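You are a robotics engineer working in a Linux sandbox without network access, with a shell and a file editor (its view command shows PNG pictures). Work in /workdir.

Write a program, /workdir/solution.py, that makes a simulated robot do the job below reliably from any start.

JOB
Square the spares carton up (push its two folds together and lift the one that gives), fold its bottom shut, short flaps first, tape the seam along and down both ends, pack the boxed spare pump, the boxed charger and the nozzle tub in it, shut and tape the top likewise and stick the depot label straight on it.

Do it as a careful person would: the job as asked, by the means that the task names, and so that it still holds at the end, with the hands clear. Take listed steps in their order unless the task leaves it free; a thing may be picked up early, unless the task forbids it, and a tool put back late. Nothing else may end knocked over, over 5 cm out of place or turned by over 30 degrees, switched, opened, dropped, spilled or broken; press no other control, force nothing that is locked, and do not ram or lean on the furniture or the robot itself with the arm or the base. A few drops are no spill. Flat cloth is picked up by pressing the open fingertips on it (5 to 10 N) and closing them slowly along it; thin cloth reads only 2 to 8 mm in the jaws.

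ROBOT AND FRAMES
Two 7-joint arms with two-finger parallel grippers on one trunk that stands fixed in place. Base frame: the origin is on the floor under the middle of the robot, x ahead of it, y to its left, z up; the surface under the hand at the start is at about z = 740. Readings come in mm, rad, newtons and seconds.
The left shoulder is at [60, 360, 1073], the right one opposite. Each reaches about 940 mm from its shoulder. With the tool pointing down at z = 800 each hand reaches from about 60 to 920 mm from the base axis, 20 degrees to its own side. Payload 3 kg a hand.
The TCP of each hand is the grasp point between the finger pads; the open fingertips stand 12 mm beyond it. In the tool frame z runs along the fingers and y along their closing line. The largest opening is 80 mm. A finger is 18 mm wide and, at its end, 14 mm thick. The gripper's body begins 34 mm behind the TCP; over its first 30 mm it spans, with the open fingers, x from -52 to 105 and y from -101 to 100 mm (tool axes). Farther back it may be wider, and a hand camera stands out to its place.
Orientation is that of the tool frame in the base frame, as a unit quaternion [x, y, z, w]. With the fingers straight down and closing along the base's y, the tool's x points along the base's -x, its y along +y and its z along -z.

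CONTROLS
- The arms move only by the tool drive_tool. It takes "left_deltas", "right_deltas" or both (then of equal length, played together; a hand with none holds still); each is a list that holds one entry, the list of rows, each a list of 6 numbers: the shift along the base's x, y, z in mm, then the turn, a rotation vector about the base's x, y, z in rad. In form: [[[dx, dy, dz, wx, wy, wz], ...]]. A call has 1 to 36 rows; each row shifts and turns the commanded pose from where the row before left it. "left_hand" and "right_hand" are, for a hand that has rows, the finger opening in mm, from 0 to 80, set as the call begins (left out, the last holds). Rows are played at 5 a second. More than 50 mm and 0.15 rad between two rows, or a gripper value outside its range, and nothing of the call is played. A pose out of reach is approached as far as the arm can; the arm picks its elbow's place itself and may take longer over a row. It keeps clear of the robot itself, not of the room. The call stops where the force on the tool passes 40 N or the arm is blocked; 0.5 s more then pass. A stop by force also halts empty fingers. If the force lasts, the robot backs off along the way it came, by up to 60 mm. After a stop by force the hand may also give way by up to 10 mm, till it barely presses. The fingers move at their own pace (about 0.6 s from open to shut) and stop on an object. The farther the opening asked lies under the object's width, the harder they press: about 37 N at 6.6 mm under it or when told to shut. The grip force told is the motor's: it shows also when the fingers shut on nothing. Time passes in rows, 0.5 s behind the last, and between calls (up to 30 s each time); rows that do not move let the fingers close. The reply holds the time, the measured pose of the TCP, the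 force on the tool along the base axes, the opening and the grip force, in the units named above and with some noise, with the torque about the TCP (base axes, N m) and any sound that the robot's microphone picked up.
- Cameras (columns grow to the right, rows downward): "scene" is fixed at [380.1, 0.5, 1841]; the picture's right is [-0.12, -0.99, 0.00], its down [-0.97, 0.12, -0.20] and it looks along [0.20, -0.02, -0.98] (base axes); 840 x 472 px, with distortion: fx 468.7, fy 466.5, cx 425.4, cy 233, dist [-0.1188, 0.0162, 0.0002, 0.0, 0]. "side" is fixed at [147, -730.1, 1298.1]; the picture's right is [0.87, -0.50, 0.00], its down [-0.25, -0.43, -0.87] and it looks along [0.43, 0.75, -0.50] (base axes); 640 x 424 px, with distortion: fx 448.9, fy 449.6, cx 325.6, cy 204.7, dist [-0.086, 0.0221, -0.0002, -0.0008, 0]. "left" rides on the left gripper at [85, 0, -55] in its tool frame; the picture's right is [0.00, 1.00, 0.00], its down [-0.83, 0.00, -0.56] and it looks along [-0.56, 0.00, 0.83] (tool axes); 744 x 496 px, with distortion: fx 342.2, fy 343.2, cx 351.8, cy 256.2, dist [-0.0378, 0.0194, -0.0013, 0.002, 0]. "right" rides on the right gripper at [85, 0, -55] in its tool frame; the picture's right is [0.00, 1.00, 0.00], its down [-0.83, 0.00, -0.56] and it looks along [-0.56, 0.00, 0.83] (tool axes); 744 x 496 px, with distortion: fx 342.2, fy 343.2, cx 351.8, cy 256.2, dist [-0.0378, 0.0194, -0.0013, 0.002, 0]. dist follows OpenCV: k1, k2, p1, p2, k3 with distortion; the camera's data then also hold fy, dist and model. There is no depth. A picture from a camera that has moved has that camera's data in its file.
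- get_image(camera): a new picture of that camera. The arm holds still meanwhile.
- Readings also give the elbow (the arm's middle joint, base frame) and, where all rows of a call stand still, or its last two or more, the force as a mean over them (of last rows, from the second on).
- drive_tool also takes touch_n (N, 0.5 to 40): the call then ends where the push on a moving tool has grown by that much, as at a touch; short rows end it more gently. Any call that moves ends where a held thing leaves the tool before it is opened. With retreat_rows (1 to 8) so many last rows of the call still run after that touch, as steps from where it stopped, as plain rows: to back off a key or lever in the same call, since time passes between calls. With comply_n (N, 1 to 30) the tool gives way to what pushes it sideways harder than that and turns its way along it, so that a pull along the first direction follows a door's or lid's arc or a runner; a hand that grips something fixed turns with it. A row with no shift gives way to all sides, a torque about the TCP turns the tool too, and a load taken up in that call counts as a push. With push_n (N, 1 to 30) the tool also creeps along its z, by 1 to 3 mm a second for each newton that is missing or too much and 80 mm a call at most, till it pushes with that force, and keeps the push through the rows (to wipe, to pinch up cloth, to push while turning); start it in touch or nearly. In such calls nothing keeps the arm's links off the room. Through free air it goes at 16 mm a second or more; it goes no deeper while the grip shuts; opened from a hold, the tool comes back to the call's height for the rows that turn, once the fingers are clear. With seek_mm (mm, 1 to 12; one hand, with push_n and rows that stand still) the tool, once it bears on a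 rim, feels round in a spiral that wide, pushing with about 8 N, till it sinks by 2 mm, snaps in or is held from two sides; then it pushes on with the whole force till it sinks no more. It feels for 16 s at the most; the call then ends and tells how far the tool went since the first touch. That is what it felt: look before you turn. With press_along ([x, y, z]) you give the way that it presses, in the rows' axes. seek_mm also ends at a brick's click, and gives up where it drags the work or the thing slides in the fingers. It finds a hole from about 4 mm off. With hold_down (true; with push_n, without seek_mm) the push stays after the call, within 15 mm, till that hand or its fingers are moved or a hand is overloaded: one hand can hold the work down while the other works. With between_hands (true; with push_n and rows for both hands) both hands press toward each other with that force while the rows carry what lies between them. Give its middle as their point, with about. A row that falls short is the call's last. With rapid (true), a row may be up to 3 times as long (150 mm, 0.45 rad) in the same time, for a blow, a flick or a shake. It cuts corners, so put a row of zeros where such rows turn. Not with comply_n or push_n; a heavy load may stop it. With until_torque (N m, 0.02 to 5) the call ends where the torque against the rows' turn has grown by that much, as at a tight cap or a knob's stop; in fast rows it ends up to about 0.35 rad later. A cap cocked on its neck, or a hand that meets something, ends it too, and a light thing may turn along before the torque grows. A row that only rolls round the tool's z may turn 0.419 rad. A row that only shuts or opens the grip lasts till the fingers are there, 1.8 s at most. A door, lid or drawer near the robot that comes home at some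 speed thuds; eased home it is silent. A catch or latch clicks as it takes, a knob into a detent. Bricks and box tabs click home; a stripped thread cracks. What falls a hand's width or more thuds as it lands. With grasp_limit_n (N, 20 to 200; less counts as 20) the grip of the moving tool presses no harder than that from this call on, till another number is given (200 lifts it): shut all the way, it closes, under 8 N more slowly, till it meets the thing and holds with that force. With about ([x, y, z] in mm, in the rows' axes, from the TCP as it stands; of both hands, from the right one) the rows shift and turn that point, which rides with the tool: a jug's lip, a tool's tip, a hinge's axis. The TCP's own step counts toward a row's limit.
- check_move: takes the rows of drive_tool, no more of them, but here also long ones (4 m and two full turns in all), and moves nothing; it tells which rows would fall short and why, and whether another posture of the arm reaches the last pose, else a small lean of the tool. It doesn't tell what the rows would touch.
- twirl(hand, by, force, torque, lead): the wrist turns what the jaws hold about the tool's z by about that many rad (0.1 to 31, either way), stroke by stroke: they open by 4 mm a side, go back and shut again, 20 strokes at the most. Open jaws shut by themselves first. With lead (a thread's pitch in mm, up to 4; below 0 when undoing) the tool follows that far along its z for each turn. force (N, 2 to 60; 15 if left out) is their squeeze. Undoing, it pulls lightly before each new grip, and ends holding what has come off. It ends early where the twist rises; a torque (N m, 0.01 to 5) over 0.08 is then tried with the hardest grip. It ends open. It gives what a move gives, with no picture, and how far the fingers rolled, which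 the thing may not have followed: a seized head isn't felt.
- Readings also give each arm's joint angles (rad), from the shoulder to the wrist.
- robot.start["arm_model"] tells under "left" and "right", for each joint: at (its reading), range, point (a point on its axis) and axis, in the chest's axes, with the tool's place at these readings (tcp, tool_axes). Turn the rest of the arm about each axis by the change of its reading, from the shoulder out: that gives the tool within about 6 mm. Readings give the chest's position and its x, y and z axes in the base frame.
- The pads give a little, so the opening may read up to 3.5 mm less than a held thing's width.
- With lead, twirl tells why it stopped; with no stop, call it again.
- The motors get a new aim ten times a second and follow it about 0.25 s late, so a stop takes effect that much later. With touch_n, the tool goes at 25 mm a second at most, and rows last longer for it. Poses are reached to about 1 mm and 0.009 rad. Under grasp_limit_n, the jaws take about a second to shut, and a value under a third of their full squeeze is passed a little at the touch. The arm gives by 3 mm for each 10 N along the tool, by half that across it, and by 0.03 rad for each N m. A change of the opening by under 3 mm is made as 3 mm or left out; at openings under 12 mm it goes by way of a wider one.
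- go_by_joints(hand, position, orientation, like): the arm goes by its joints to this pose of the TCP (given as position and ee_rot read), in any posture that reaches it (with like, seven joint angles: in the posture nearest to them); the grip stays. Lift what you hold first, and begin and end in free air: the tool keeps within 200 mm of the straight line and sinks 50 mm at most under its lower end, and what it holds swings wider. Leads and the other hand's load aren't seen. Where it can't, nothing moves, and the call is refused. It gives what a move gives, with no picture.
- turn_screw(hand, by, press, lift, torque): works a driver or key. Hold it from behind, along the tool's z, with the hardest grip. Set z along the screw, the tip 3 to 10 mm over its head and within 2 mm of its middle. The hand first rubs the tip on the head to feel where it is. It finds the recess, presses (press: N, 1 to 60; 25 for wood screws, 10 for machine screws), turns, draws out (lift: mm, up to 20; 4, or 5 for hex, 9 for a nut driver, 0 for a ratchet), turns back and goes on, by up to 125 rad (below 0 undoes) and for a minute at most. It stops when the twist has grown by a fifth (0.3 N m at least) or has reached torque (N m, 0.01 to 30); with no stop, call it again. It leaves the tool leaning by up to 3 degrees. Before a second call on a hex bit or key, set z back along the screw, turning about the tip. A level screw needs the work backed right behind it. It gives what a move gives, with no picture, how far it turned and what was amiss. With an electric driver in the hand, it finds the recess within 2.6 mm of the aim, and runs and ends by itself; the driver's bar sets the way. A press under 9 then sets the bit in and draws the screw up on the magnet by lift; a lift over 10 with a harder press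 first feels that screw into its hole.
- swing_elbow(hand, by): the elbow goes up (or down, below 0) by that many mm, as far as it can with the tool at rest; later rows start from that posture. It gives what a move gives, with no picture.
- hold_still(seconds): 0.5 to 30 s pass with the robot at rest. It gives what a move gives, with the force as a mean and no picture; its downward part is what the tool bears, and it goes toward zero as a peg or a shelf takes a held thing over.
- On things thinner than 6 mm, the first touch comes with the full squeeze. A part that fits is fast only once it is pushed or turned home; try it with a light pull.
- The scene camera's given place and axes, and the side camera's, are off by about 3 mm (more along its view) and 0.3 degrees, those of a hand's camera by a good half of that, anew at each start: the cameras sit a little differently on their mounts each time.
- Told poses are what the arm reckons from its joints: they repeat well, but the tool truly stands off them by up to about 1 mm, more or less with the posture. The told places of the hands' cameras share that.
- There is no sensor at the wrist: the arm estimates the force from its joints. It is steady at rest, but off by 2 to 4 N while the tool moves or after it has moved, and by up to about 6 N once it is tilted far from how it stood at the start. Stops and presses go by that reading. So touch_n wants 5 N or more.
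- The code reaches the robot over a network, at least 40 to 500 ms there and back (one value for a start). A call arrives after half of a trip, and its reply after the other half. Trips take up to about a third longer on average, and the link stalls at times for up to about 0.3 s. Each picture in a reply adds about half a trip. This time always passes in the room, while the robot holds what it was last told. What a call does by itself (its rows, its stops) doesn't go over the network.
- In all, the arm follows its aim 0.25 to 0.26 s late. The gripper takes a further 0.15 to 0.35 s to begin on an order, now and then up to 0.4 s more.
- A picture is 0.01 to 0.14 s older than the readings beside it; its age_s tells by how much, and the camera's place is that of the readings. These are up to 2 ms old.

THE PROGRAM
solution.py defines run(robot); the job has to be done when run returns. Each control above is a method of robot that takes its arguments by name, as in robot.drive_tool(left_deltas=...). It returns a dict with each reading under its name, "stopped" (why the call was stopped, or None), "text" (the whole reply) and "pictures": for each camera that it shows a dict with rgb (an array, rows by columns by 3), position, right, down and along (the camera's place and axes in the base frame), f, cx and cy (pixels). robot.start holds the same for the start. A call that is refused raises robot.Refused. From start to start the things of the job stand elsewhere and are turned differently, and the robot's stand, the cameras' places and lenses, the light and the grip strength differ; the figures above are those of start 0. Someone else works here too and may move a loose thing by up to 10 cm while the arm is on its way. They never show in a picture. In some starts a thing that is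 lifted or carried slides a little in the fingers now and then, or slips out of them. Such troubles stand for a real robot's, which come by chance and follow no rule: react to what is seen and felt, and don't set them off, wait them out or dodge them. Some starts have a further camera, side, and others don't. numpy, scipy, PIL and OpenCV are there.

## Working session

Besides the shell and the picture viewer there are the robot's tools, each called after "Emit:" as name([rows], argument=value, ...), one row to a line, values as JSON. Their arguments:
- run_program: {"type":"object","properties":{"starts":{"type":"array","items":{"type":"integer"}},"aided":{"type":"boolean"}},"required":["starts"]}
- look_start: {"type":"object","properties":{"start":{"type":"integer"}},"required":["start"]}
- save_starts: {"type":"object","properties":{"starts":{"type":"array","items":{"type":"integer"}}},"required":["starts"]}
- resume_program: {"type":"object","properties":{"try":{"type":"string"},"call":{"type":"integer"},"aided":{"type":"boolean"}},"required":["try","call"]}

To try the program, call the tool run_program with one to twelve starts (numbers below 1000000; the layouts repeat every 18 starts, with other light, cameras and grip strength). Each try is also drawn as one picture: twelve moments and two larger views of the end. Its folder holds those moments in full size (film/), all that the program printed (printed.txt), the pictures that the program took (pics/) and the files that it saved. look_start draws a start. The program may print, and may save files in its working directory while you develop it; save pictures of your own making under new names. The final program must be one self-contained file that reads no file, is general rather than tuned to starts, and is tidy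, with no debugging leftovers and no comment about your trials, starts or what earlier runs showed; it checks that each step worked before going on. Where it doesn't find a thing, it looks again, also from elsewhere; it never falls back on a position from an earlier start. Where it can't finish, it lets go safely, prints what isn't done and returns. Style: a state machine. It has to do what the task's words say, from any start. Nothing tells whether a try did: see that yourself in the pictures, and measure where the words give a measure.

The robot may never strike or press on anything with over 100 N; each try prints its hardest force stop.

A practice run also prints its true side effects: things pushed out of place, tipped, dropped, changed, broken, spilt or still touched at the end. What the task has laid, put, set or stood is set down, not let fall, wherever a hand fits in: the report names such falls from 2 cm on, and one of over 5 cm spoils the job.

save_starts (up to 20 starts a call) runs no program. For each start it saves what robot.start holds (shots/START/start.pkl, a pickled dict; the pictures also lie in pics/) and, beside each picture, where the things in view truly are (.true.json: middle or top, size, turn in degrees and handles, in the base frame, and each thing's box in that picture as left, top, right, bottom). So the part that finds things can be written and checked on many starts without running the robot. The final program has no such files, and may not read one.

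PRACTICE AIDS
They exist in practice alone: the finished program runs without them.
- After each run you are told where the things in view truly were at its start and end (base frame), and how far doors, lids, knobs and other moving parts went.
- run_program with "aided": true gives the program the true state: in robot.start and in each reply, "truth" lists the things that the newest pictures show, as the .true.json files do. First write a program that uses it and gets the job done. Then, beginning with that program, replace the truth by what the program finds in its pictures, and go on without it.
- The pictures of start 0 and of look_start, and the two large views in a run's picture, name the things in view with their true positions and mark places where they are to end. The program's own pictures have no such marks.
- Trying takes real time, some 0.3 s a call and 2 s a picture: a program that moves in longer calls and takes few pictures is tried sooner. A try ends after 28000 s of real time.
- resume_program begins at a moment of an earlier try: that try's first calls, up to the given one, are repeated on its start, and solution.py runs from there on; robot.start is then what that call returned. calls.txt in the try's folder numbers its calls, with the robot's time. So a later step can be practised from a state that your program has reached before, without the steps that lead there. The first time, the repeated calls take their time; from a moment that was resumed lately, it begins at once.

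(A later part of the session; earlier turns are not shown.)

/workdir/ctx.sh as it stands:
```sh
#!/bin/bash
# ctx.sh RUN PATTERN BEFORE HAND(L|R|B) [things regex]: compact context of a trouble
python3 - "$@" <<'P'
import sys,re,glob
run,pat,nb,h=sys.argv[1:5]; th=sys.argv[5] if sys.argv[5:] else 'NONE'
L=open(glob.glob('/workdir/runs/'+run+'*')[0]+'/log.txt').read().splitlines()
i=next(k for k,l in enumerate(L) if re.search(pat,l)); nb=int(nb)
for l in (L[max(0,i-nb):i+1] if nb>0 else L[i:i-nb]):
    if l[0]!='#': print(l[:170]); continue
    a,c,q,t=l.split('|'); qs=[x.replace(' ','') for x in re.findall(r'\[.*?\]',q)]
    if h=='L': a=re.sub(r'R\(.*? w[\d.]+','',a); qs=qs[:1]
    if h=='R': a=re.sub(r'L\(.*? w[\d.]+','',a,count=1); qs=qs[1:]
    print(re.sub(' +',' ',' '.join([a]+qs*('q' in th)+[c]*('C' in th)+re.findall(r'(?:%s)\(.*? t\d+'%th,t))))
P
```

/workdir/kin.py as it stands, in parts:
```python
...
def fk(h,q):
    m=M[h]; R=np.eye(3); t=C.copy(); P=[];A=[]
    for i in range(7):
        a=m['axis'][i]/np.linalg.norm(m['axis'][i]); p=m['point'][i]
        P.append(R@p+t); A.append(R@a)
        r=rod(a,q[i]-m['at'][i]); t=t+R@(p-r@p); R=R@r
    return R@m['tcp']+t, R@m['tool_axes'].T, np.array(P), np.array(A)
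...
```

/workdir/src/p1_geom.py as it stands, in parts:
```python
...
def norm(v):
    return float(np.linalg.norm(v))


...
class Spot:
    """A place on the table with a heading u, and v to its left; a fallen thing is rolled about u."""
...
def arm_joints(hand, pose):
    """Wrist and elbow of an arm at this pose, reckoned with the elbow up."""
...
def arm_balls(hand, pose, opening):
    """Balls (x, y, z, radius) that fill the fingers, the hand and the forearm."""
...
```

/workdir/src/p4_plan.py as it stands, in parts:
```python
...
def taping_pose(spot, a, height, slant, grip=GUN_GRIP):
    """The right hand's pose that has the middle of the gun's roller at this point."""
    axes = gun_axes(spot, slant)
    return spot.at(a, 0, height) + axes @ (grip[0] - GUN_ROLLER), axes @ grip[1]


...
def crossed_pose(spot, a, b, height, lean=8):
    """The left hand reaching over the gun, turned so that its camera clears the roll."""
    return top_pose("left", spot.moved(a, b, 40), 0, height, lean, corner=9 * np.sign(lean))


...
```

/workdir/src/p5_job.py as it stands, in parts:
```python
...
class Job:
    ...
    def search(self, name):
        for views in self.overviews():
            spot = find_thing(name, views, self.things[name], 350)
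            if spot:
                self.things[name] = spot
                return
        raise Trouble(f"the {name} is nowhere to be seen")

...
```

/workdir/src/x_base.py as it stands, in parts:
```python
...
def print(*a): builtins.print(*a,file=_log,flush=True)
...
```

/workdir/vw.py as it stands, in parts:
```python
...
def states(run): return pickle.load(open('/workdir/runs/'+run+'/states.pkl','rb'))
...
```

```bash
cd /workdir && ./ctx.sh 070_start46 'TROUBLE fold' 6 B C; echo; ./ctx.sh 070_start54 'TROUBLE tape' 9 L 'C'; echo; ./ctx.sh 070_start46 'arm was blocked' 4 L 'q|C'; echo; ./ctx.sh 070_start49 'TROUBLE tape' 16 R 'q|C'; echo; ./ctx.sh 070_start49 'TROUBLE arrange' 9 B 'C'
```

```text
#265 610s fold:37 L(512,-73,856) f(0,2,5) w0.0 R(570,-168,855) f(0,-1,2) w80.0 C(637,-139,792) y-68 t90 bbf=90 btf=90 fbf=90 ftf=-3 lbf=89 ltf=90 lw=89 rbf=89 rtf=90 
#266 613s fold:38 L(511,-73,856) f(0,1,5) w0.0 R(650,-168,954) f(1,2,-1) w80.0 C(637,-139,792) y-68 t90 bbf=90 btf=90 fbf=90 lbf=89 ltf=90 lw=89 rtf=90 
#267 616s fold:40 L(511,-73,856) f(0,1,5) w0.0 R(592,-192,918) f(-4,-4,11) w80.0 C(637,-139,792) y-68 t90 bbf=90 btf=90 fbf=90 ftf=43 lbf=89 ltf=90 lw=89 rtf=90 
#268 620s fold:41 L(479,21,1001) f(1,0,-3) w0.0 R(592,-192,918) f(-5,-5,11) w80.0 C(637,-139,792) y-68 t90 bbf=90 btf=49 fbf=90 ftf=44 ltf=87 lw=89 rbf=89 rtf=87 
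#269 623s fold:42 L(479,21,1001) f(1,0,-2) w0.0 R(571,-200,858) f(1,0,4) w80.0 C(637,-139,792) y-68 t90 bbf=90 btf=49 fbf=90 ftf=89 lbf=89 ltf=89 rbf=89 rtf=89 
!STOP stopped in row 10 (right hand): the force on the tool passed its limit at 40 N (the readings are from after the stop); the commanded pose is now the m
!TROUBLE fold stopped in row 10 (right hand): the force on the tool passed its limit at 40 N (the readings are from after the stop); the commanded pose is now the m

#293 766s take_gun:15 L(413,99,1038) f(2,-2,0) w79.8 g(-2,2,0) C(589,-109,792) y-68 t90 btf=51 ftf=45 lbf=89 ltf=87 lw=89 rbf=89 rtf=87 
#294 771s take_gun:15 L(412,99,1038) f(2,-2,0) w79.8 g(-2,3,1) C(589,-109,792) y-68 t90 btf=51 ftf=45 lbf=89 ltf=87 lw=89 rbf=89 rtf=87 
== 27 tape call 294 grip 27.2
  >295 fit_standing carton S(511.9,-146.2,-68.2) [80.9 53.  47. ] ('(589,-109,792)', -68.0, 90) 0.3s
#296 776s tape:7 L(418,84,1028) f(0,-1,0) w79.8 g(-2,2,0) C(589,-109,792) y-68 t90 btf=51 ftf=45 lbf=89 ltf=87 lw=89 rbf=89 rtf=87 
#297 778s tape:9 L(476,-60,918) f(-1,-1,0) w79.8 g(-2,2,0) C(589,-109,792) y-68 t90 bbf=90 btf=51 fbf=90 ftf=45 lbf=89 ltf=87 lw=89 rtf=87 
#298 781s tape:10 L(477,-60,862) f(-3,2,9) w79.2 g(-2,2,0) C(589,-109,792) y-68 t90 bbf=90 btf=85 fbf=90 ftf=85 lbf=89 ltf=89 lw=89 rtf=89 
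!STOP stopped in row 6 (left hand): the force on the tool passed its limit at 40 N (the readings are from after the stop); the commanded pose is now the mea
#299 786s tape:13 L(343,270,1105) f(1,-2,0) w79.8 g(-2,3,1) C(589,-109,792) y-68 t90 bbf=90 btf=51 fbf=90 ftf=46 ltf=87 rbf=89 rtf=87 
!TROUBLE tape stopped in row 6 (left hand): the force on the tool passed its limit at 40 N (the readings are from after the stop); the commanded pose is now the mea

#136 316s press_roller:7 L(546,-198,942) f(-2,5,17) w80.0 g(2,-2,1) [0.62,0.88,0.38,1.08,-0.27,1.35,0.29] C(464,-216,876) y-79 t90 bbf=90 fbf=90 lbf=90 lw=89 rbf=90 
#137 320s end_strip:6 L(546,-198,942) f(-2,5,17) w80.0 g(3,-3,0) heard: rip [0.62,0.88,0.38,1.08,-0.27,1.35,0.29] C(464,-216,876) y-79 t90 bbf=90 fbf=90 lbf=90 lw=89 rbf=90 
#138 323s end_strip:10 L(546,-198,942) f(-2,5,17) w80.0 g(4,-4,1) [0.62,0.88,0.38,1.08,-0.27,1.35,0.29] C(464,-216,876) y-79 t90 bbf=90 fbf=90 lbf=90 lw=89 rbf=90 
#139 325s end_strip:10 L(546,-198,942) f(-1,-1,1) w80.0 g(3,-3,0) [0.62,0.88,0.38,1.09,-0.27,1.35,0.29] C(464,-216,876) y-79 t90 bbf=90 fbf=90 lbf=90 lw=89 rbf=90 
!STOP stopped in row 2 (left hand): the arm was blocked (hand on something outside); the commanded pose is now the measured one

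#145 355s press_roller:3 R(536,78,1031) f(2,0,-6) w21.8 g(-1,1,-1) [-1.36,-0.49,2.27,2.04,-1.46,0.97,-1.86] C(448,-215,876) y-90 t90 bbf=90 btf=3 fbf=90 lbf=90 lw=89 rbf=90 
#146 357s press_roller:7 R(536,75,1030) f(2,0,-6) w21.8 g(-1,1,-1) [-1.36,-0.49,2.27,2.05,-1.47,0.97,-1.86] C(448,-215,876) y-90 t90 bbf=90 btf=3 fbf=90 lbf=90 lw=89 rbf=90 
#147 358s press_roller:7 R(536,72,1030) f(2,2,-7) w21.8 g(-1,1,-1) [-1.36,-0.48,2.26,2.06,-1.48,0.97,-1.85] C(448,-215,876) y-90 t90 bbf=90 btf=3 fbf=90 lbf=90 lw=89 rbf=90 
#148 359s press_roller:7 R(536,70,1030) f(1,2,-6) w21.8 g(-1,1,-1) [-1.35,-0.48,2.26,2.06,-1.48,0.97,-1.85] C(449,-215,876) y-90 t90 bbf=90 btf=3 fbf=90 lbf=90 lw=89 rbf=90 
#149 360s press_roller:7 R(536,68,1030) f(1,2,-6) w21.8 g(-1,1,-1) [-1.35,-0.48,2.26,2.07,-1.48,0.97,-1.85] C(449,-215,876) y-90 t90 bbf=90 btf=3 fbf=90 lbf=90 lw=89 rbf=89 
#150 362s press_roller:7 R(535,67,1032) f(2,5,-5) w21.8 g(-1,1,-1) heard: rip [-1.35,-0.47,2.25,2.08,-1.49,0.97,-1.84] C(448,-215,876) y-90 t90 bbf=90 btf=3 fbf=90 lbf=90 lw=89 rbf=89 
#151 363s press_roller:7 R(535,65,1031) f(2,6,-4) w22.2 g(0,1,-1) [-1.34,-0.47,2.24,2.08,-1.5,0.97,-1.83] C(448,-215,876) y-90 t90 bbf=90 btf=3 fbf=90 lbf=90 lw=89 rbf=89 
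#152 364s press_roller:7 R(535,62,1031) f(1,6,-4) w22.6 g(-1,-1,-1) heard: rip [-1.34,-0.46,2.24,2.09,-1.51,0.96,-1.83] C(448,-215,876) y-90 t90 bbf=90 btf=3 fbf=90 lbf=90 lw=89 rbf=89 
#153 366s press_roller:7 R(535,60,1032) f(1,7,-6) w22.9 g(0,-1,0) [-1.34,-0.45,2.23,2.1,-1.52,0.96,-1.82] C(448,-215,876) y-90 t90 bbf=90 btf=3 fbf=90 lbf=90 lw=89 rbf=89 
#154 369s end_strip:6 R(536,60,1005) f(1,4,-3) w22.9 g(-1,-2,-1) heard: rip [-1.3,-0.56,2.19,2.09,-1.47,0.9,-1.78] C(448,-215,876) y-90 t90 bbf=90 fbf=90 lbf=90 lw=89 rbf=90 
#155 370s end_strip:6 R(536,60,1005) f(1,4,-3) w22.9 g(0,-1,-1) [-1.3,-0.56,2.19,2.09,-1.47,0.9,-1.78] C(448,-215,876) y-90 t90 bbf=90 fbf=90 lbf=90 lw=89 rbf=90 
#156 371s end_strip:6 R(536,60,1005) f(1,4,-3) w22.9 g(0,-1,-1) [-1.3,-0.56,2.19,2.09,-1.47,0.9,-1.78] C(448,-215,876) y-90 t90 bbf=90 fbf=90 lbf=90 lw=89 rbf=90 
#157 372s tape:27 R(536,60,1005) f(1,4,-3) w22.9 g(0,-1,-1) [-1.3,-0.56,2.19,2.09,-1.47,0.9,-1.78] C(448,-215,876) y-90 t90 bbf=90 fbf=90 lbf=90 lw=89 rbf=90 
#158 373s tape:27 R(536,60,1005) f(1,4,-4) w22.9 g(0,-1,-1) [-1.3,-0.56,2.19,2.09,-1.47,0.9,-1.78] C(448,-215,876) y-90 t90 bbf=90 fbf=90 lbf=90 lw=89 rbf=90 
#159 374s tape:27 R(536,60,1005) f(1,4,-4) w22.9 g(0,-1,-1) [-1.3,-0.56,2.19,2.09,-1.47,0.9,-1.78] C(448,-215,876) y-90 t90 bbf=90 fbf=90 lbf=90 lw=89 rbf=90 
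#160 381s tape:28 R(536,58,1004) f(2,-1,-6) w22.9 g(-1,-1,0) [-1.3,-0.56,2.19,2.09,-1.47,0.9,-1.79] C(447,-218,876) y-90 t90 bbf=90 fbf=90 lbf=90 lw=89 rbf=90 
!TROUBLE tape the right hand fell short by 13 mm

#5 21s sight_lying:1 L(516,-1,909) f(0,0,2) w79.9 R(782,-387,912) f(1,-2,0) w79.9 C(603,-125,742) y-55 t0 lw=2 
  >7 fit_lying carton S(603.2,-126.4,-55.1) 2.71 ('(603,-125,742)', -55.0, 0) 0.1s
  >7 plan_flat  S(598.0,-121.2,-83.5) S(598.0,-120.8,-85.6) S(598.0,-120.4,-87.8) S(598.0,-120.0,-90.0) 2.2s
#8 26s arrange:9 L(592,-112,778) f(-1,1,-1) w79.9 R(749,-337,779) f(-1,0,-1) w79.9 C(603,-125,742) y-55 t0 lw=2 
#9 28s arrange:10 L(592,-111,764) f(-7,4,15) w79.9 R(750,-337,765) f(-5,-1,11) w79.9 C(603,-126,742) y-55 t0 lw=2 
#10 35s arrange:11 L(602,-103,764) f(3,0,9) w79.2 R(602,-377,765) f(10,0,9) w78.4 C(622,-125,742) y-88 t0 lw=2 
#11 36s arrange:13 L(598,-101,872) f(-1,0,1) w79.9 R(598,-376,874) f(1,-1,-2) w79.9 C(622,-125,742) y-88 t0 lw=2 
#12 38s sight_lying:1 L(598,29,911) f(0,-1,1) w79.9 R(599,-440,914) f(1,1,0) w79.9 C(622,-125,742) y-88 t0 lw=2 
  >14 fit_lying carton S(621.4,-126.4,-87.9) 2.39 ('(622,-125,742)', -88.0, 0) 0.2s
!TROUBLE arrange the flat carton did not follow the fingers
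```

```bash
cd /workdir && cat kin.py | head -60; for d in runs/06[6-9]* runs/070*; do grep -E "end_strip:6" $d/log.txt | python3 -c "
import sys,re
for l in sys.stdin:
    a,c,q,t=l.split('|'); print('$d'[5:],re.search(r'C\(.*?y\S+',c)[0] if 'C(' in c else '',q.replace(' ',''))"; done
```

```text
import pickle,numpy as np
from scipy.spatial.transform import Rotation as Rot
np.set_printoptions(precision=2, suppress=True, linewidth=200)
S=pickle.load(open('/workdir/shots/16/start.pkl','rb'))
M={h:{k:np.array(v,float) for k,v in m.items()} for h,m in S['arm_model'].items() if h in('left','right')}; C=np.array(S['chest position'])
def rod(a,t):
    K=np.array([[0,-a[2],a[1]],[a[2],0,-a[0]],[-a[1],a[0],0]]); return np.eye(3)+np.sin(t)*K+(1-np.cos(t))*K@K
def fk(h,q):
    m=M[h]; R=np.eye(3); t=C.copy(); P=[];A=[]
    for i in range(7):
        a=m['axis'][i]/np.linalg.norm(m['axis'][i]); p=m['point'][i]
        P.append(R@p+t); A.append(R@a)
        r=rod(a,q[i]-m['at'][i]); t=t+R@(p-r@p); R=R@r
    return R@m['tcp']+t, R@m['tool_axes'].T, np.array(P), np.array(A)
def ik(h,p,R,q,it=60):
    q=np.array(q,float); lo,hi=M[h]['range'].T
    for k in range(it):
        t,r,P,A=fk(h,q)
        e=np.r_[p-t,300*Rot.from_matrix(R@r.T).as_rotvec()]
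        n=np.linalg.norm(e)
        if n<0.3: break
        J=np.r_[np.cross(A,t-P).T,300*A.T]
        if n>100: e=e*100/n
        free=np.ones(7,bool)
        for _ in range(3):
            Jf=J*free; dq=Jf.T@np.linalg.solve(Jf@Jf.T+100*np.eye(6),e)
            bad=((q<=lo+1e-6)&(dq<0))|((q>=hi-1e-6)&(dq>0))
            if not bad.any(): break
            free&=~bad
        q=np.clip(q+dq,lo,hi)
    return q,n
def margin(h,q):
    lo,hi=M[h]['range'].T; return np.minimum(q-lo,hi-q)
def sols(h,p,R,n=25,seed=0):
    rng=np.random.default_rng(seed); out=[]
    for k in range(n):
        q0=M[h]['at']+rng.normal(0,1,7)*[0.7,0.4,0.7,0.3,1,0.5,1.3]*(k>0)
        q,e=ik(h,np.asarray(p,float),R,np.clip(q0,*M[h]['range'].T))
        if e<1: out.append((margin(h,q).min(),q,fk(h,q)[2][3]))
    return sorted(out,key=lambda a:-a[0])
def jac(h,q,p,R):
    t,r,P,A=fk(h,q); return np.r_[p-t,300*Rot.from_matrix(R@r.T).as_rotvec()], np.r_[np.cross(A,t-P).T,300*A.T]
def free(h,p,R,q,it=40):
    q=np.array(q,float)
    for k in range(it):
        e,J=jac(h,q,p,R); n=np.linalg.norm(e)
        if n<0.5: break
        q=q+J.T@np.linalg.solve(J@J.T+30*np.eye(6),e*min(1,60/n))
    return q,n
def best(h,p,R,q):
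    """best margin along the self-motion, limits ignored on the way"""
    q,n=free(h,p,R,q)
    if n>1: return -9,q
    out=[(margin(h,q).min(),q)]
    for s in (1,-1):
        a=q.copy(); d=None
        for k in range(22):
            v=np.linalg.svd(jac(h,a,p,R)[1])[2][-1]
            v=v*s if d is None else v*np.sign(v@d); d=v
            a,n=free(h,p,R,a+0.12*v,5); out.append((margin(h,a).min(),a))
069_start45 C(465,-239,876) y-67 q[0.56,0.92,0.51,1.07,-0.35,1.36,0.54][-1.24,-0.2,2.29,2.44,-2.02,1.01,-1.53]
069_start45 C(618,-158,792) y-69 q[0.52,0.95,0.48,1.24,-0.37,1.17,0.52][0.85,0.35,0.25,2.38,-2.11,1.27,-1.49]
069_start46 C(464,-215,876) y-79 q[0.62,0.88,0.38,1.09,-0.27,1.34,0.29][-1.26,-0.43,2.21,2.22,-1.74,0.89,-1.62]
069_start48 C(485,-202,876) y-67 q[0.49,0.86,0.5,1.18,-0.33,1.32,0.49][-1.09,-0.42,2.1,2.29,-1.92,0.81,-1.5]
069_start48 C(640,-154,792) y-69 q[0.54,0.99,0.46,1.16,-0.36,1.21,0.48][0.38,0.47,0.69,2.35,-2.23,1.4,-1.59]
069_start49 C(446,-213,876) y-91 q[0.98,0.84,-0.15,1.12,0.11,1.32,-0.05][-1.5,-0.48,2.41,2.08,-1.54,1.02,-1.76]
069_start49 C(638,-139,792) y-68 q[0.48,0.93,0.48,1.28,-0.37,1.15,0.49][0.36,0.49,0.72,2.33,-2.24,1.41,-1.62]
069_start51 C(501,-200,876) y-79 q[0.52,0.99,0.54,0.94,-0.42,1.43,0.28][-0.05,0.75,1.15,2.15,-2.28,1.61,-1.94]
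069_start52 C(465,-172,876) y-80 q[0.54,0.75,0.39,1.32,-0.25,1.25,0.25][-1.45,-0.48,2.44,2.08,-1.67,0.96,-1.69]
069_start52 C(639,-140,792) y-68 q[0.5,0.93,0.46,1.26,-0.35,1.16,0.48][0.36,0.51,0.73,2.32,-2.24,1.43,-1.62]
069_start53 C(485,-217,876) y-67 q[0.51,0.91,0.51,1.09,-0.35,1.35,0.5][-1.19,-0.32,2.2,2.34,-1.98,0.89,-1.5]
069_start53 C(646,-142,792) y-70 q[0.51,0.96,0.44,1.22,-0.35,1.18,0.44][0.68,0.44,0.39,2.26,-2.16,1.29,-1.55]
070_start46 C(464,-216,876) y-79 q[0.62,0.88,0.38,1.08,-0.27,1.35,0.29][-1.36,-0.4,2.33,2.22,-1.76,0.94,-1.63]
070_start46 C(637,-139,792) y-68 q[0.5,0.94,0.46,1.26,-0.36,1.16,0.49][0.48,0.46,0.6,2.32,-2.21,1.37,-1.58]
070_start49 C(448,-215,876) y-90 q[1.03,0.85,-0.25,1.11,0.19,1.33,-0.07][-1.3,-0.56,2.19,2.09,-1.47,0.9,-1.78]
070_start49 C(448,-215,876) y-90 q[1.03,0.85,-0.25,1.11,0.19,1.33,-0.07][-1.3,-0.56,2.19,2.09,-1.47,0.9,-1.78]
070_start49 C(448,-215,876) y-90 q[1.03,0.85,-0.25,1.11,0.19,1.33,-0.07][-1.3,-0.56,2.19,2.09,-1.47,0.9,-1.78]
070_start49 C(638,-139,792) y-68 q[0.49,0.92,0.47,1.3,-0.35,1.15,0.49][0.45,0.47,0.64,2.32,-2.21,1.38,-1.6]
070_start51 C(500,-201,876) y-79 q[0.52,0.99,0.53,0.94,-0.42,1.43,0.27][-0.01,0.7,1.1,2.14,-2.24,1.57,-1.92]
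070_start51 C(689,-124,792) y-68 q[0.49,1.03,0.45,1.07,-0.36,1.25,0.41][0.48,0.52,0.53,2.18,-2.26,1.28,-1.63]
070_start54 C(451,-157,876) y-67 q[0.46,0.61,0.41,1.56,-0.21,1.14,0.45][0.52,0.34,0.68,2.27,-2.05,1.31,-1.73]
070_start54 C(589,-109,792) y-68 q[0.28,0.83,0.69,1.59,-0.52,1.06,0.63][0.92,0.41,0.29,2.29,-2.02,1.32,-1.55]
070_start55 C(449,-215,876) y-67 q[0.47,0.79,0.54,1.32,-0.34,1.26,0.55][-0.93,-0.35,2.01,2.39,-1.92,0.88,-1.5]
070_start55 C(589,-200,792) y-68 q[0.58,0.99,0.51,1.18,-0.4,1.19,0.59][0.28,0.36,0.83,2.56,-2.18,1.46,-1.51]
070_start56 C(462,-182,876) y-80 q[0.54,0.76,0.4,1.31,-0.27,1.25,0.27][0.83,0.37,0.25,2.12,-1.87,1.26,-1.74]
```

```bash
cd /workdir && cat > tmp/k1.py <<'E'
from kin import *
import glob,re,sys
def pts(h,q):
    t,R,P,A=fk(h,q); z=R[:,2]
    seg={'up':(P[1],P[3]),'fore':(P[3],P[5]),'wr':(P[5],P[6]),'fl':(P[6],t-76*z),'body':(t-60*z-90*R[:,1],t-60*z+90*R[:,1]),'cam':(t-60*z,t-60*z+90*R[:,0])}
    return {k:np.linspace(a,b,12) for k,(a,b) in seg.items()},P
for d in sorted(glob.glob('runs/069*')+glob.glob('runs/070*')):
    L=open(d+'/log.txt').read().splitlines(); prev=None
    for i,l in enumerate(L):
        if 'end_strip:6' in l or ('tape:27' in l and '069_start51' in d):
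            a,c,q,t=l.split('|'); ql,qr=[eval(x) for x in re.findall(r'\[.*?\]',q)]
            if (ql,qr)==prev: continue
            prev=ql,qr
            (A,PA),(B,PB)=pts('left',ql),pts('right',qr)
            D=sorted((np.linalg.norm(A[a][:,None]-B[b][None],axis=2).min(),a,b) for a in A for b in B)
            print(d[5:],re.search(r'C\(.*?y\S+',c)[0],'elR',PB[3].round(),'wrR',PB[5].round(),'elL',PA[3].round(),*['%d:L%s-R%s'%x for x in D[:3]])
E
python3 tmp/k1.py; ./ctx.sh 069_start51 'TROUBLE tape' 12 R 'q|C'
```

```text
069_start45 C(465,-239,876) y-67 elR [  81. -230. 1372.] wrR [ 252.   -9. 1096.] elL [ 289.  169. 1207.] 104:Lfore-Rbody 159:Lfore-Rwr 163:Lfore-Rcam
069_start45 C(618,-158,792) y-69 elR [ 166. -208. 1342.] wrR [ 250.   10. 1027.] elL [ 301.  178. 1197.] 125:Lfore-Rbody 184:Lfore-Rfore 187:Lfore-Rwr
069_start46 C(464,-215,876) y-79 elR [  69. -171. 1340.] wrR [ 303.   33. 1100.] elL [ 280.  165. 1215.] 112:Lfore-Rbody 115:Lfore-Rfore 115:Lfore-Rwr
069_start48 C(485,-202,876) y-67 elR [  46. -179. 1344.] wrR [ 271.   29. 1099.] elL [ 294.  190. 1224.] 110:Lfore-Rbody 155:Lfore-Rwr 156:Lfore-Rfore
069_start48 C(640,-154,792) y-69 elR [ 226. -237. 1326.] wrR [ 271.    8. 1022.] elL [ 303.  172. 1185.] 120:Lfore-Rbody 169:Lfore-Rfore 174:Lfore-Rwr
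069_start49 C(446,-213,876) y-91 elR [ 101. -156. 1325.] wrR [ 337.   56. 1094.] elL [ 232.  126. 1223.] 69:Lfore-Rfore 112:Lfore-Rwr 150:Lup-Rfore
069_start49 C(638,-139,792) y-68 elR [ 231. -237. 1323.] wrR [ 271.   14. 1023.] elL [ 306.  189. 1203.] 121:Lfore-Rbody 179:Lfore-Rfore 183:Lfore-Rwr
069_start51 C(501,-199,876) y-79 elR [ 262. -249. 1304.] wrR [ 329.   82. 1102.] elL [ 306.  177. 1186.] 87:Lfore-Rfore 88:Lfore-Rwr 109:Lfore-Rbody
069_start51 C(501,-200,876) y-79 elR [ 303. -297. 1281.] wrR [ 334.   37. 1076.] elL [ 302.  173. 1187.] 114:Lfore-Rbody 118:Lfore-Rfore 121:Lfore-Rwr
069_start51 C(501,-200,876) y-79 elR [ 339. -334. 1241.] wrR [ 335.   32. 1098.] elL [ 302.  173. 1187.] 95:Lfore-Rbody 99:Lfore-Rwr 102:Lfore-Rfore
069_start52 C(465,-172,876) y-80 elR [  89. -153. 1324.] wrR [ 305.   76. 1089.] elL [ 276.  194. 1252.] 135:Lfore-Rfore 136:Lfore-Rbody 141:Lfore-Rwr
069_start52 C(639,-140,792) y-68 elR [ 235. -235. 1319.] wrR [ 269.   18. 1020.] elL [ 303.  185. 1203.] 128:Lfore-Rbody 177:Lfore-Rfore 186:Lfore-Rwr
069_start53 C(485,-217,876) y-67 elR [  68. -200. 1358.] wrR [ 273.   12. 1099.] elL [ 297.  182. 1210.] 105:Lfore-Rbody 153:Lfore-Rwr 155:Lfore-Rfore
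069_start53 C(646,-142,792) y-70 elR [ 199. -207. 1326.] wrR [ 282.   31. 1026.] elL [ 306.  182. 1193.] 119:Lfore-Rbody 163:Lfore-Rfore 168:Lfore-Rwr
070_start46 C(464,-216,876) y-79 elR [  82. -176. 1342.] wrR [ 301.   35. 1093.] elL [ 280.  165. 1215.] 120:Lfore-Rbody 123:Lfore-Rfore 123:Lfore-Rwr
070_start46 C(637,-139,792) y-68 elR [ 217. -225. 1326.] wrR [ 271.   17. 1022.] elL [ 305.  185. 1200.] 122:Lfore-Rbody 175:Lfore-Rfore 181:Lfore-Rwr
070_start49 C(448,-215,876) y-90 elR [  69. -141. 1315.] wrR [ 330.   57. 1099.] elL [ 227.  122. 1221.] 71:Lfore-Rfore 107:Lfore-Rwr 138:Lup-Rfore
070_start49 C(638,-139,792) y-68 elR [ 221. -227. 1325.] wrR [ 268.   19. 1023.] elL [ 304.  188. 1206.] 124:Lfore-Rbody 177:Lfore-Rfore 183:Lfore-Rwr
070_start51 C(500,-201,876) y-79 elR [ 293. -289. 1290.] wrR [ 335.   39. 1078.] elL [ 302.  173. 1187.] 112:Lfore-Rbody 116:Lfore-Rfore 118:Lfore-Rwr
070_start51 C(689,-124,792) y-68 elR [ 235. -222. 1312.] wrR [ 324.   31. 1025.] elL [ 316.  183. 1172.] 114:Lfore-Rbody 145:Lfore-Rfore 148:Lfore-Rwr
070_start54 C(451,-157,876) y-67 elR [ 178. -232. 1349.] wrR [ 237.   53. 1086.] elL [ 263.  223. 1289.] 142:Lfore-Rbody 193:Lfore-Rfore 195:Lcam-Rbody
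070_start54 C(589,-109,792) y-68 elR [ 161. -188. 1331.] wrR [ 220.   51. 1025.] elL [ 311.  233. 1239.] 142:Lfore-Rbody 196:Lcam-Rbody 198:Lwr-Rbody
070_start55 C(449,-215,876) y-67 elR [  35. -202. 1358.] wrR [ 238.   14. 1100.] elL [ 285.  198. 1245.] 118:Lfore-Rbody 180:Lfore-Rwr 182:Lfore-Rcam
070_start55 C(589,-200,792) y-68 elR [ 200. -256. 1349.] wrR [ 220.  -36. 1025.] elL [ 292.  160. 1186.] 123:Lfore-Rbody 186:Lfore-Rcam 193:Lcam-Rbody
070_start56 C(462,-182,876) y-80 elR [ 172. -207. 1339.] wrR [ 299.   68. 1087.] elL [ 277.  192. 1250.] 134:Lfore-Rbody 136:Lfore-Rfore 144:Lfore-Rwr
#113 257s begin_strip:6 R(633,-426,1045) f(-1,-8,-5) w22.8 g(-2,4,0) heard: rip [-1.74,1.4,1.49,2.26,-2.58,0.19,-1.47] C(500,-198,877) y-79 t90 bbf=89 fbf=90 lbf=89 lw=89 rbf=89 
#114 261s begin_strip:7 R(625,-380,1093) f(0,-6,-4) w22.8 g(-2,4,0) heard: rip [-1.74,1.2,1.64,2.36,-2.56,0.34,-1.5] C(500,-198,877) y-79 t90 bbf=89 fbf=90 lbf=89 lw=89 rbf=89 
#115 267s begin_strip:8 R(611,-303,1127) f(1,-2,2) w22.8 g(-3,4,0) heard: rip [-1.72,0.97,1.83,2.46,-2.5,0.55,-1.58] C(500,-199,876) y-79 t90 bbf=90 fbf=90 lbf=89 lw=89 rbf=89 
#116 270s begin_strip:10 R(599,-240,1127) f(1,-2,4) w22.1 g(-2,2,0) heard: rip, rip [-1.64,0.88,1.91,2.5,-2.46,0.7,-1.57] C(499,-199,876) y-79 t90 bbf=90 fbf=90 lbf=90 lw=89 rbf=90 
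#117 275s tape:13 R(599,-240,1127) f(0,0,4) w22.1 g(-2,2,0) [-1.64,0.88,1.91,2.5,-2.46,0.7,-1.57] C(499,-199,876) y-79 t90 bbf=90 fbf=90 lbf=90 lw=89 rbf=90 
#118 283s tape:14 R(539,76,1047) f(0,-1,1) w21.8 g(-2,2,0) heard: rip, rip, rip, rip, rip [-0.05,0.49,1.11,2.16,-2.12,1.45,-2.0] C(499,-199,876) y-79 t90 bbf=90 fbf=90 lbf=90 lw=89 rbf=90 
#119 284s tape:16 R(539,77,1047) f(1,0,2) w21.8 g(-2,2,0) [0.64,0.26,0.34,2.14,-1.94,1.19,-1.9] C(499,-199,876) y-79 t90 bbf=90 fbf=90 lbf=90 lw=89 rbf=90 
#120 292s tape:21 R(539,77,1047) f(0,0,2) w21.8 g(-1,2,0) [0.64,0.26,0.34,2.14,-1.93,1.19,-1.9] C(499,-199,876) y-79 t90 bbf=90 fbf=90 lbf=90 lw=89 rbf=90 
#121 294s tape:23 R(539,77,1047) f(2,0,1) w21.8 g(-2,1,0) [0.64,0.26,0.34,2.14,-1.94,1.19,-1.9] C(500,-199,876) y-79 t90 bbf=90 fbf=90 lbf=90 lw=89 rbf=90 
#122 297s end_strip:4 R(535,97,1048) f(0,0,-3) w22.1 g(-1,2,1) [0.33,0.36,0.72,2.1,-1.98,1.31,-1.94] C(501,-199,876) y-79 t90 bbf=90 fbf=90 lbf=90 lw=89 rbf=90 
#123 299s tape:27 R(528,135,1008) f(0,0,-3) w22.1 g(-1,1,0) [0.21,0.61,0.94,2.01,-2.1,1.46,-1.84] C(501,-199,876) y-79 t90 bbf=90 fbf=90 lbf=90 lw=89 rbf=90 
#124 306s tape:28 R(528,135,1008) f(1,-1,-3) w22.1 g(-1,2,0) [0.21,0.61,0.94,2.01,-2.1,1.46,-1.84] C(501,-199,876) y-79 t90 bbf=90 fbf=90 lbf=90 lw=89 
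!TROUBLE tape the right hand fell short by 17 mm
```

```bash
cd /workdir && cat > tmp/k2.py <<'E'
from vw import *
def gap(spot,rim):
    L=arm_balls('left',crossed_pose(spot,0,0,rim-8,-8),80)[-6:]; R=arm_balls('right',taping_pose(spot,-140,rim-16,118),22)[-6:]
    return (np.linalg.norm(L[:,None,:3]-R[None,:,:3],axis=2)-L[:,None,3]-R[None,:,3]).min()
def gap2(spot,rim):
    L=np.linspace(*arm_joints('left',crossed_pose(spot,0,0,rim-8,-8)),9); R=np.linspace(*arm_joints('right',taping_pose(spot,-140,rim-16,118)),9)
    return np.linalg.norm(L[:,None]-R[None],axis=2).min()
import re
for d in sorted(glob.glob('runs/069*')+glob.glob('runs/070*')):
    for s in states(d[5:]):
        if s['name']=='tape':
            c=Spot(*s['job']['carton'][1:]); print(d[5:],'%.0f %.0f %.0f'%(c.x,c.y,c.yaw),s['job']['rim'],'%.0f %.0f'%(gap(c,s['job']['rim']),gap2(c,s['job']['rim'])))
E
python3 tmp/k2.py
```

```text
069_start45 546 -209 -67 186.0 -2 161
069_start45 539 -195 -68 102.0 4 164
069_start46 549 -202 -79 186.0 -54 119
069_start48 566 -172 -67 186.0 -10 159
069_start48 561 -189 -69 102.0 -10 155
069_start49 533 -213 -91 186.0 -53 83
069_start49 558 -171 -68 102.0 1 162
069_start51 587 -186 -79 186.0 -73 100
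069_start51 587 -186 -79 186.0 -73 100
069_start52 550 -161 -80 186.0 -36 128
069_start52 559 -175 -68 102.0 -2 160
069_start53 568 -186 -67 186.0 -12 154
069_start53 566 -173 -70 102.0 -10 152
070_start46 550 -203 -79 186.0 -56 118
070_start46 557 -173 -68 102.0 1 162
070_start49 533 -213 -90 186.0 -56 86
070_start49 556 -169 -68 102.0 3 163
070_start51 587 -186 -79 186.0 -74 99
070_start51 609 -155 -68 102.0 -31 139
070_start54 531 -125 -67 186.0 14 183
070_start54 509 -142 -68 102.0 39 184
070_start54 508 -143 -68 102.0 38 183
070_start55 530 -181 -67 186.0 9 177
070_start55 509 -230 -68 102.0 12 172
070_start56 547 -169 -79 186.0 -38 128
```

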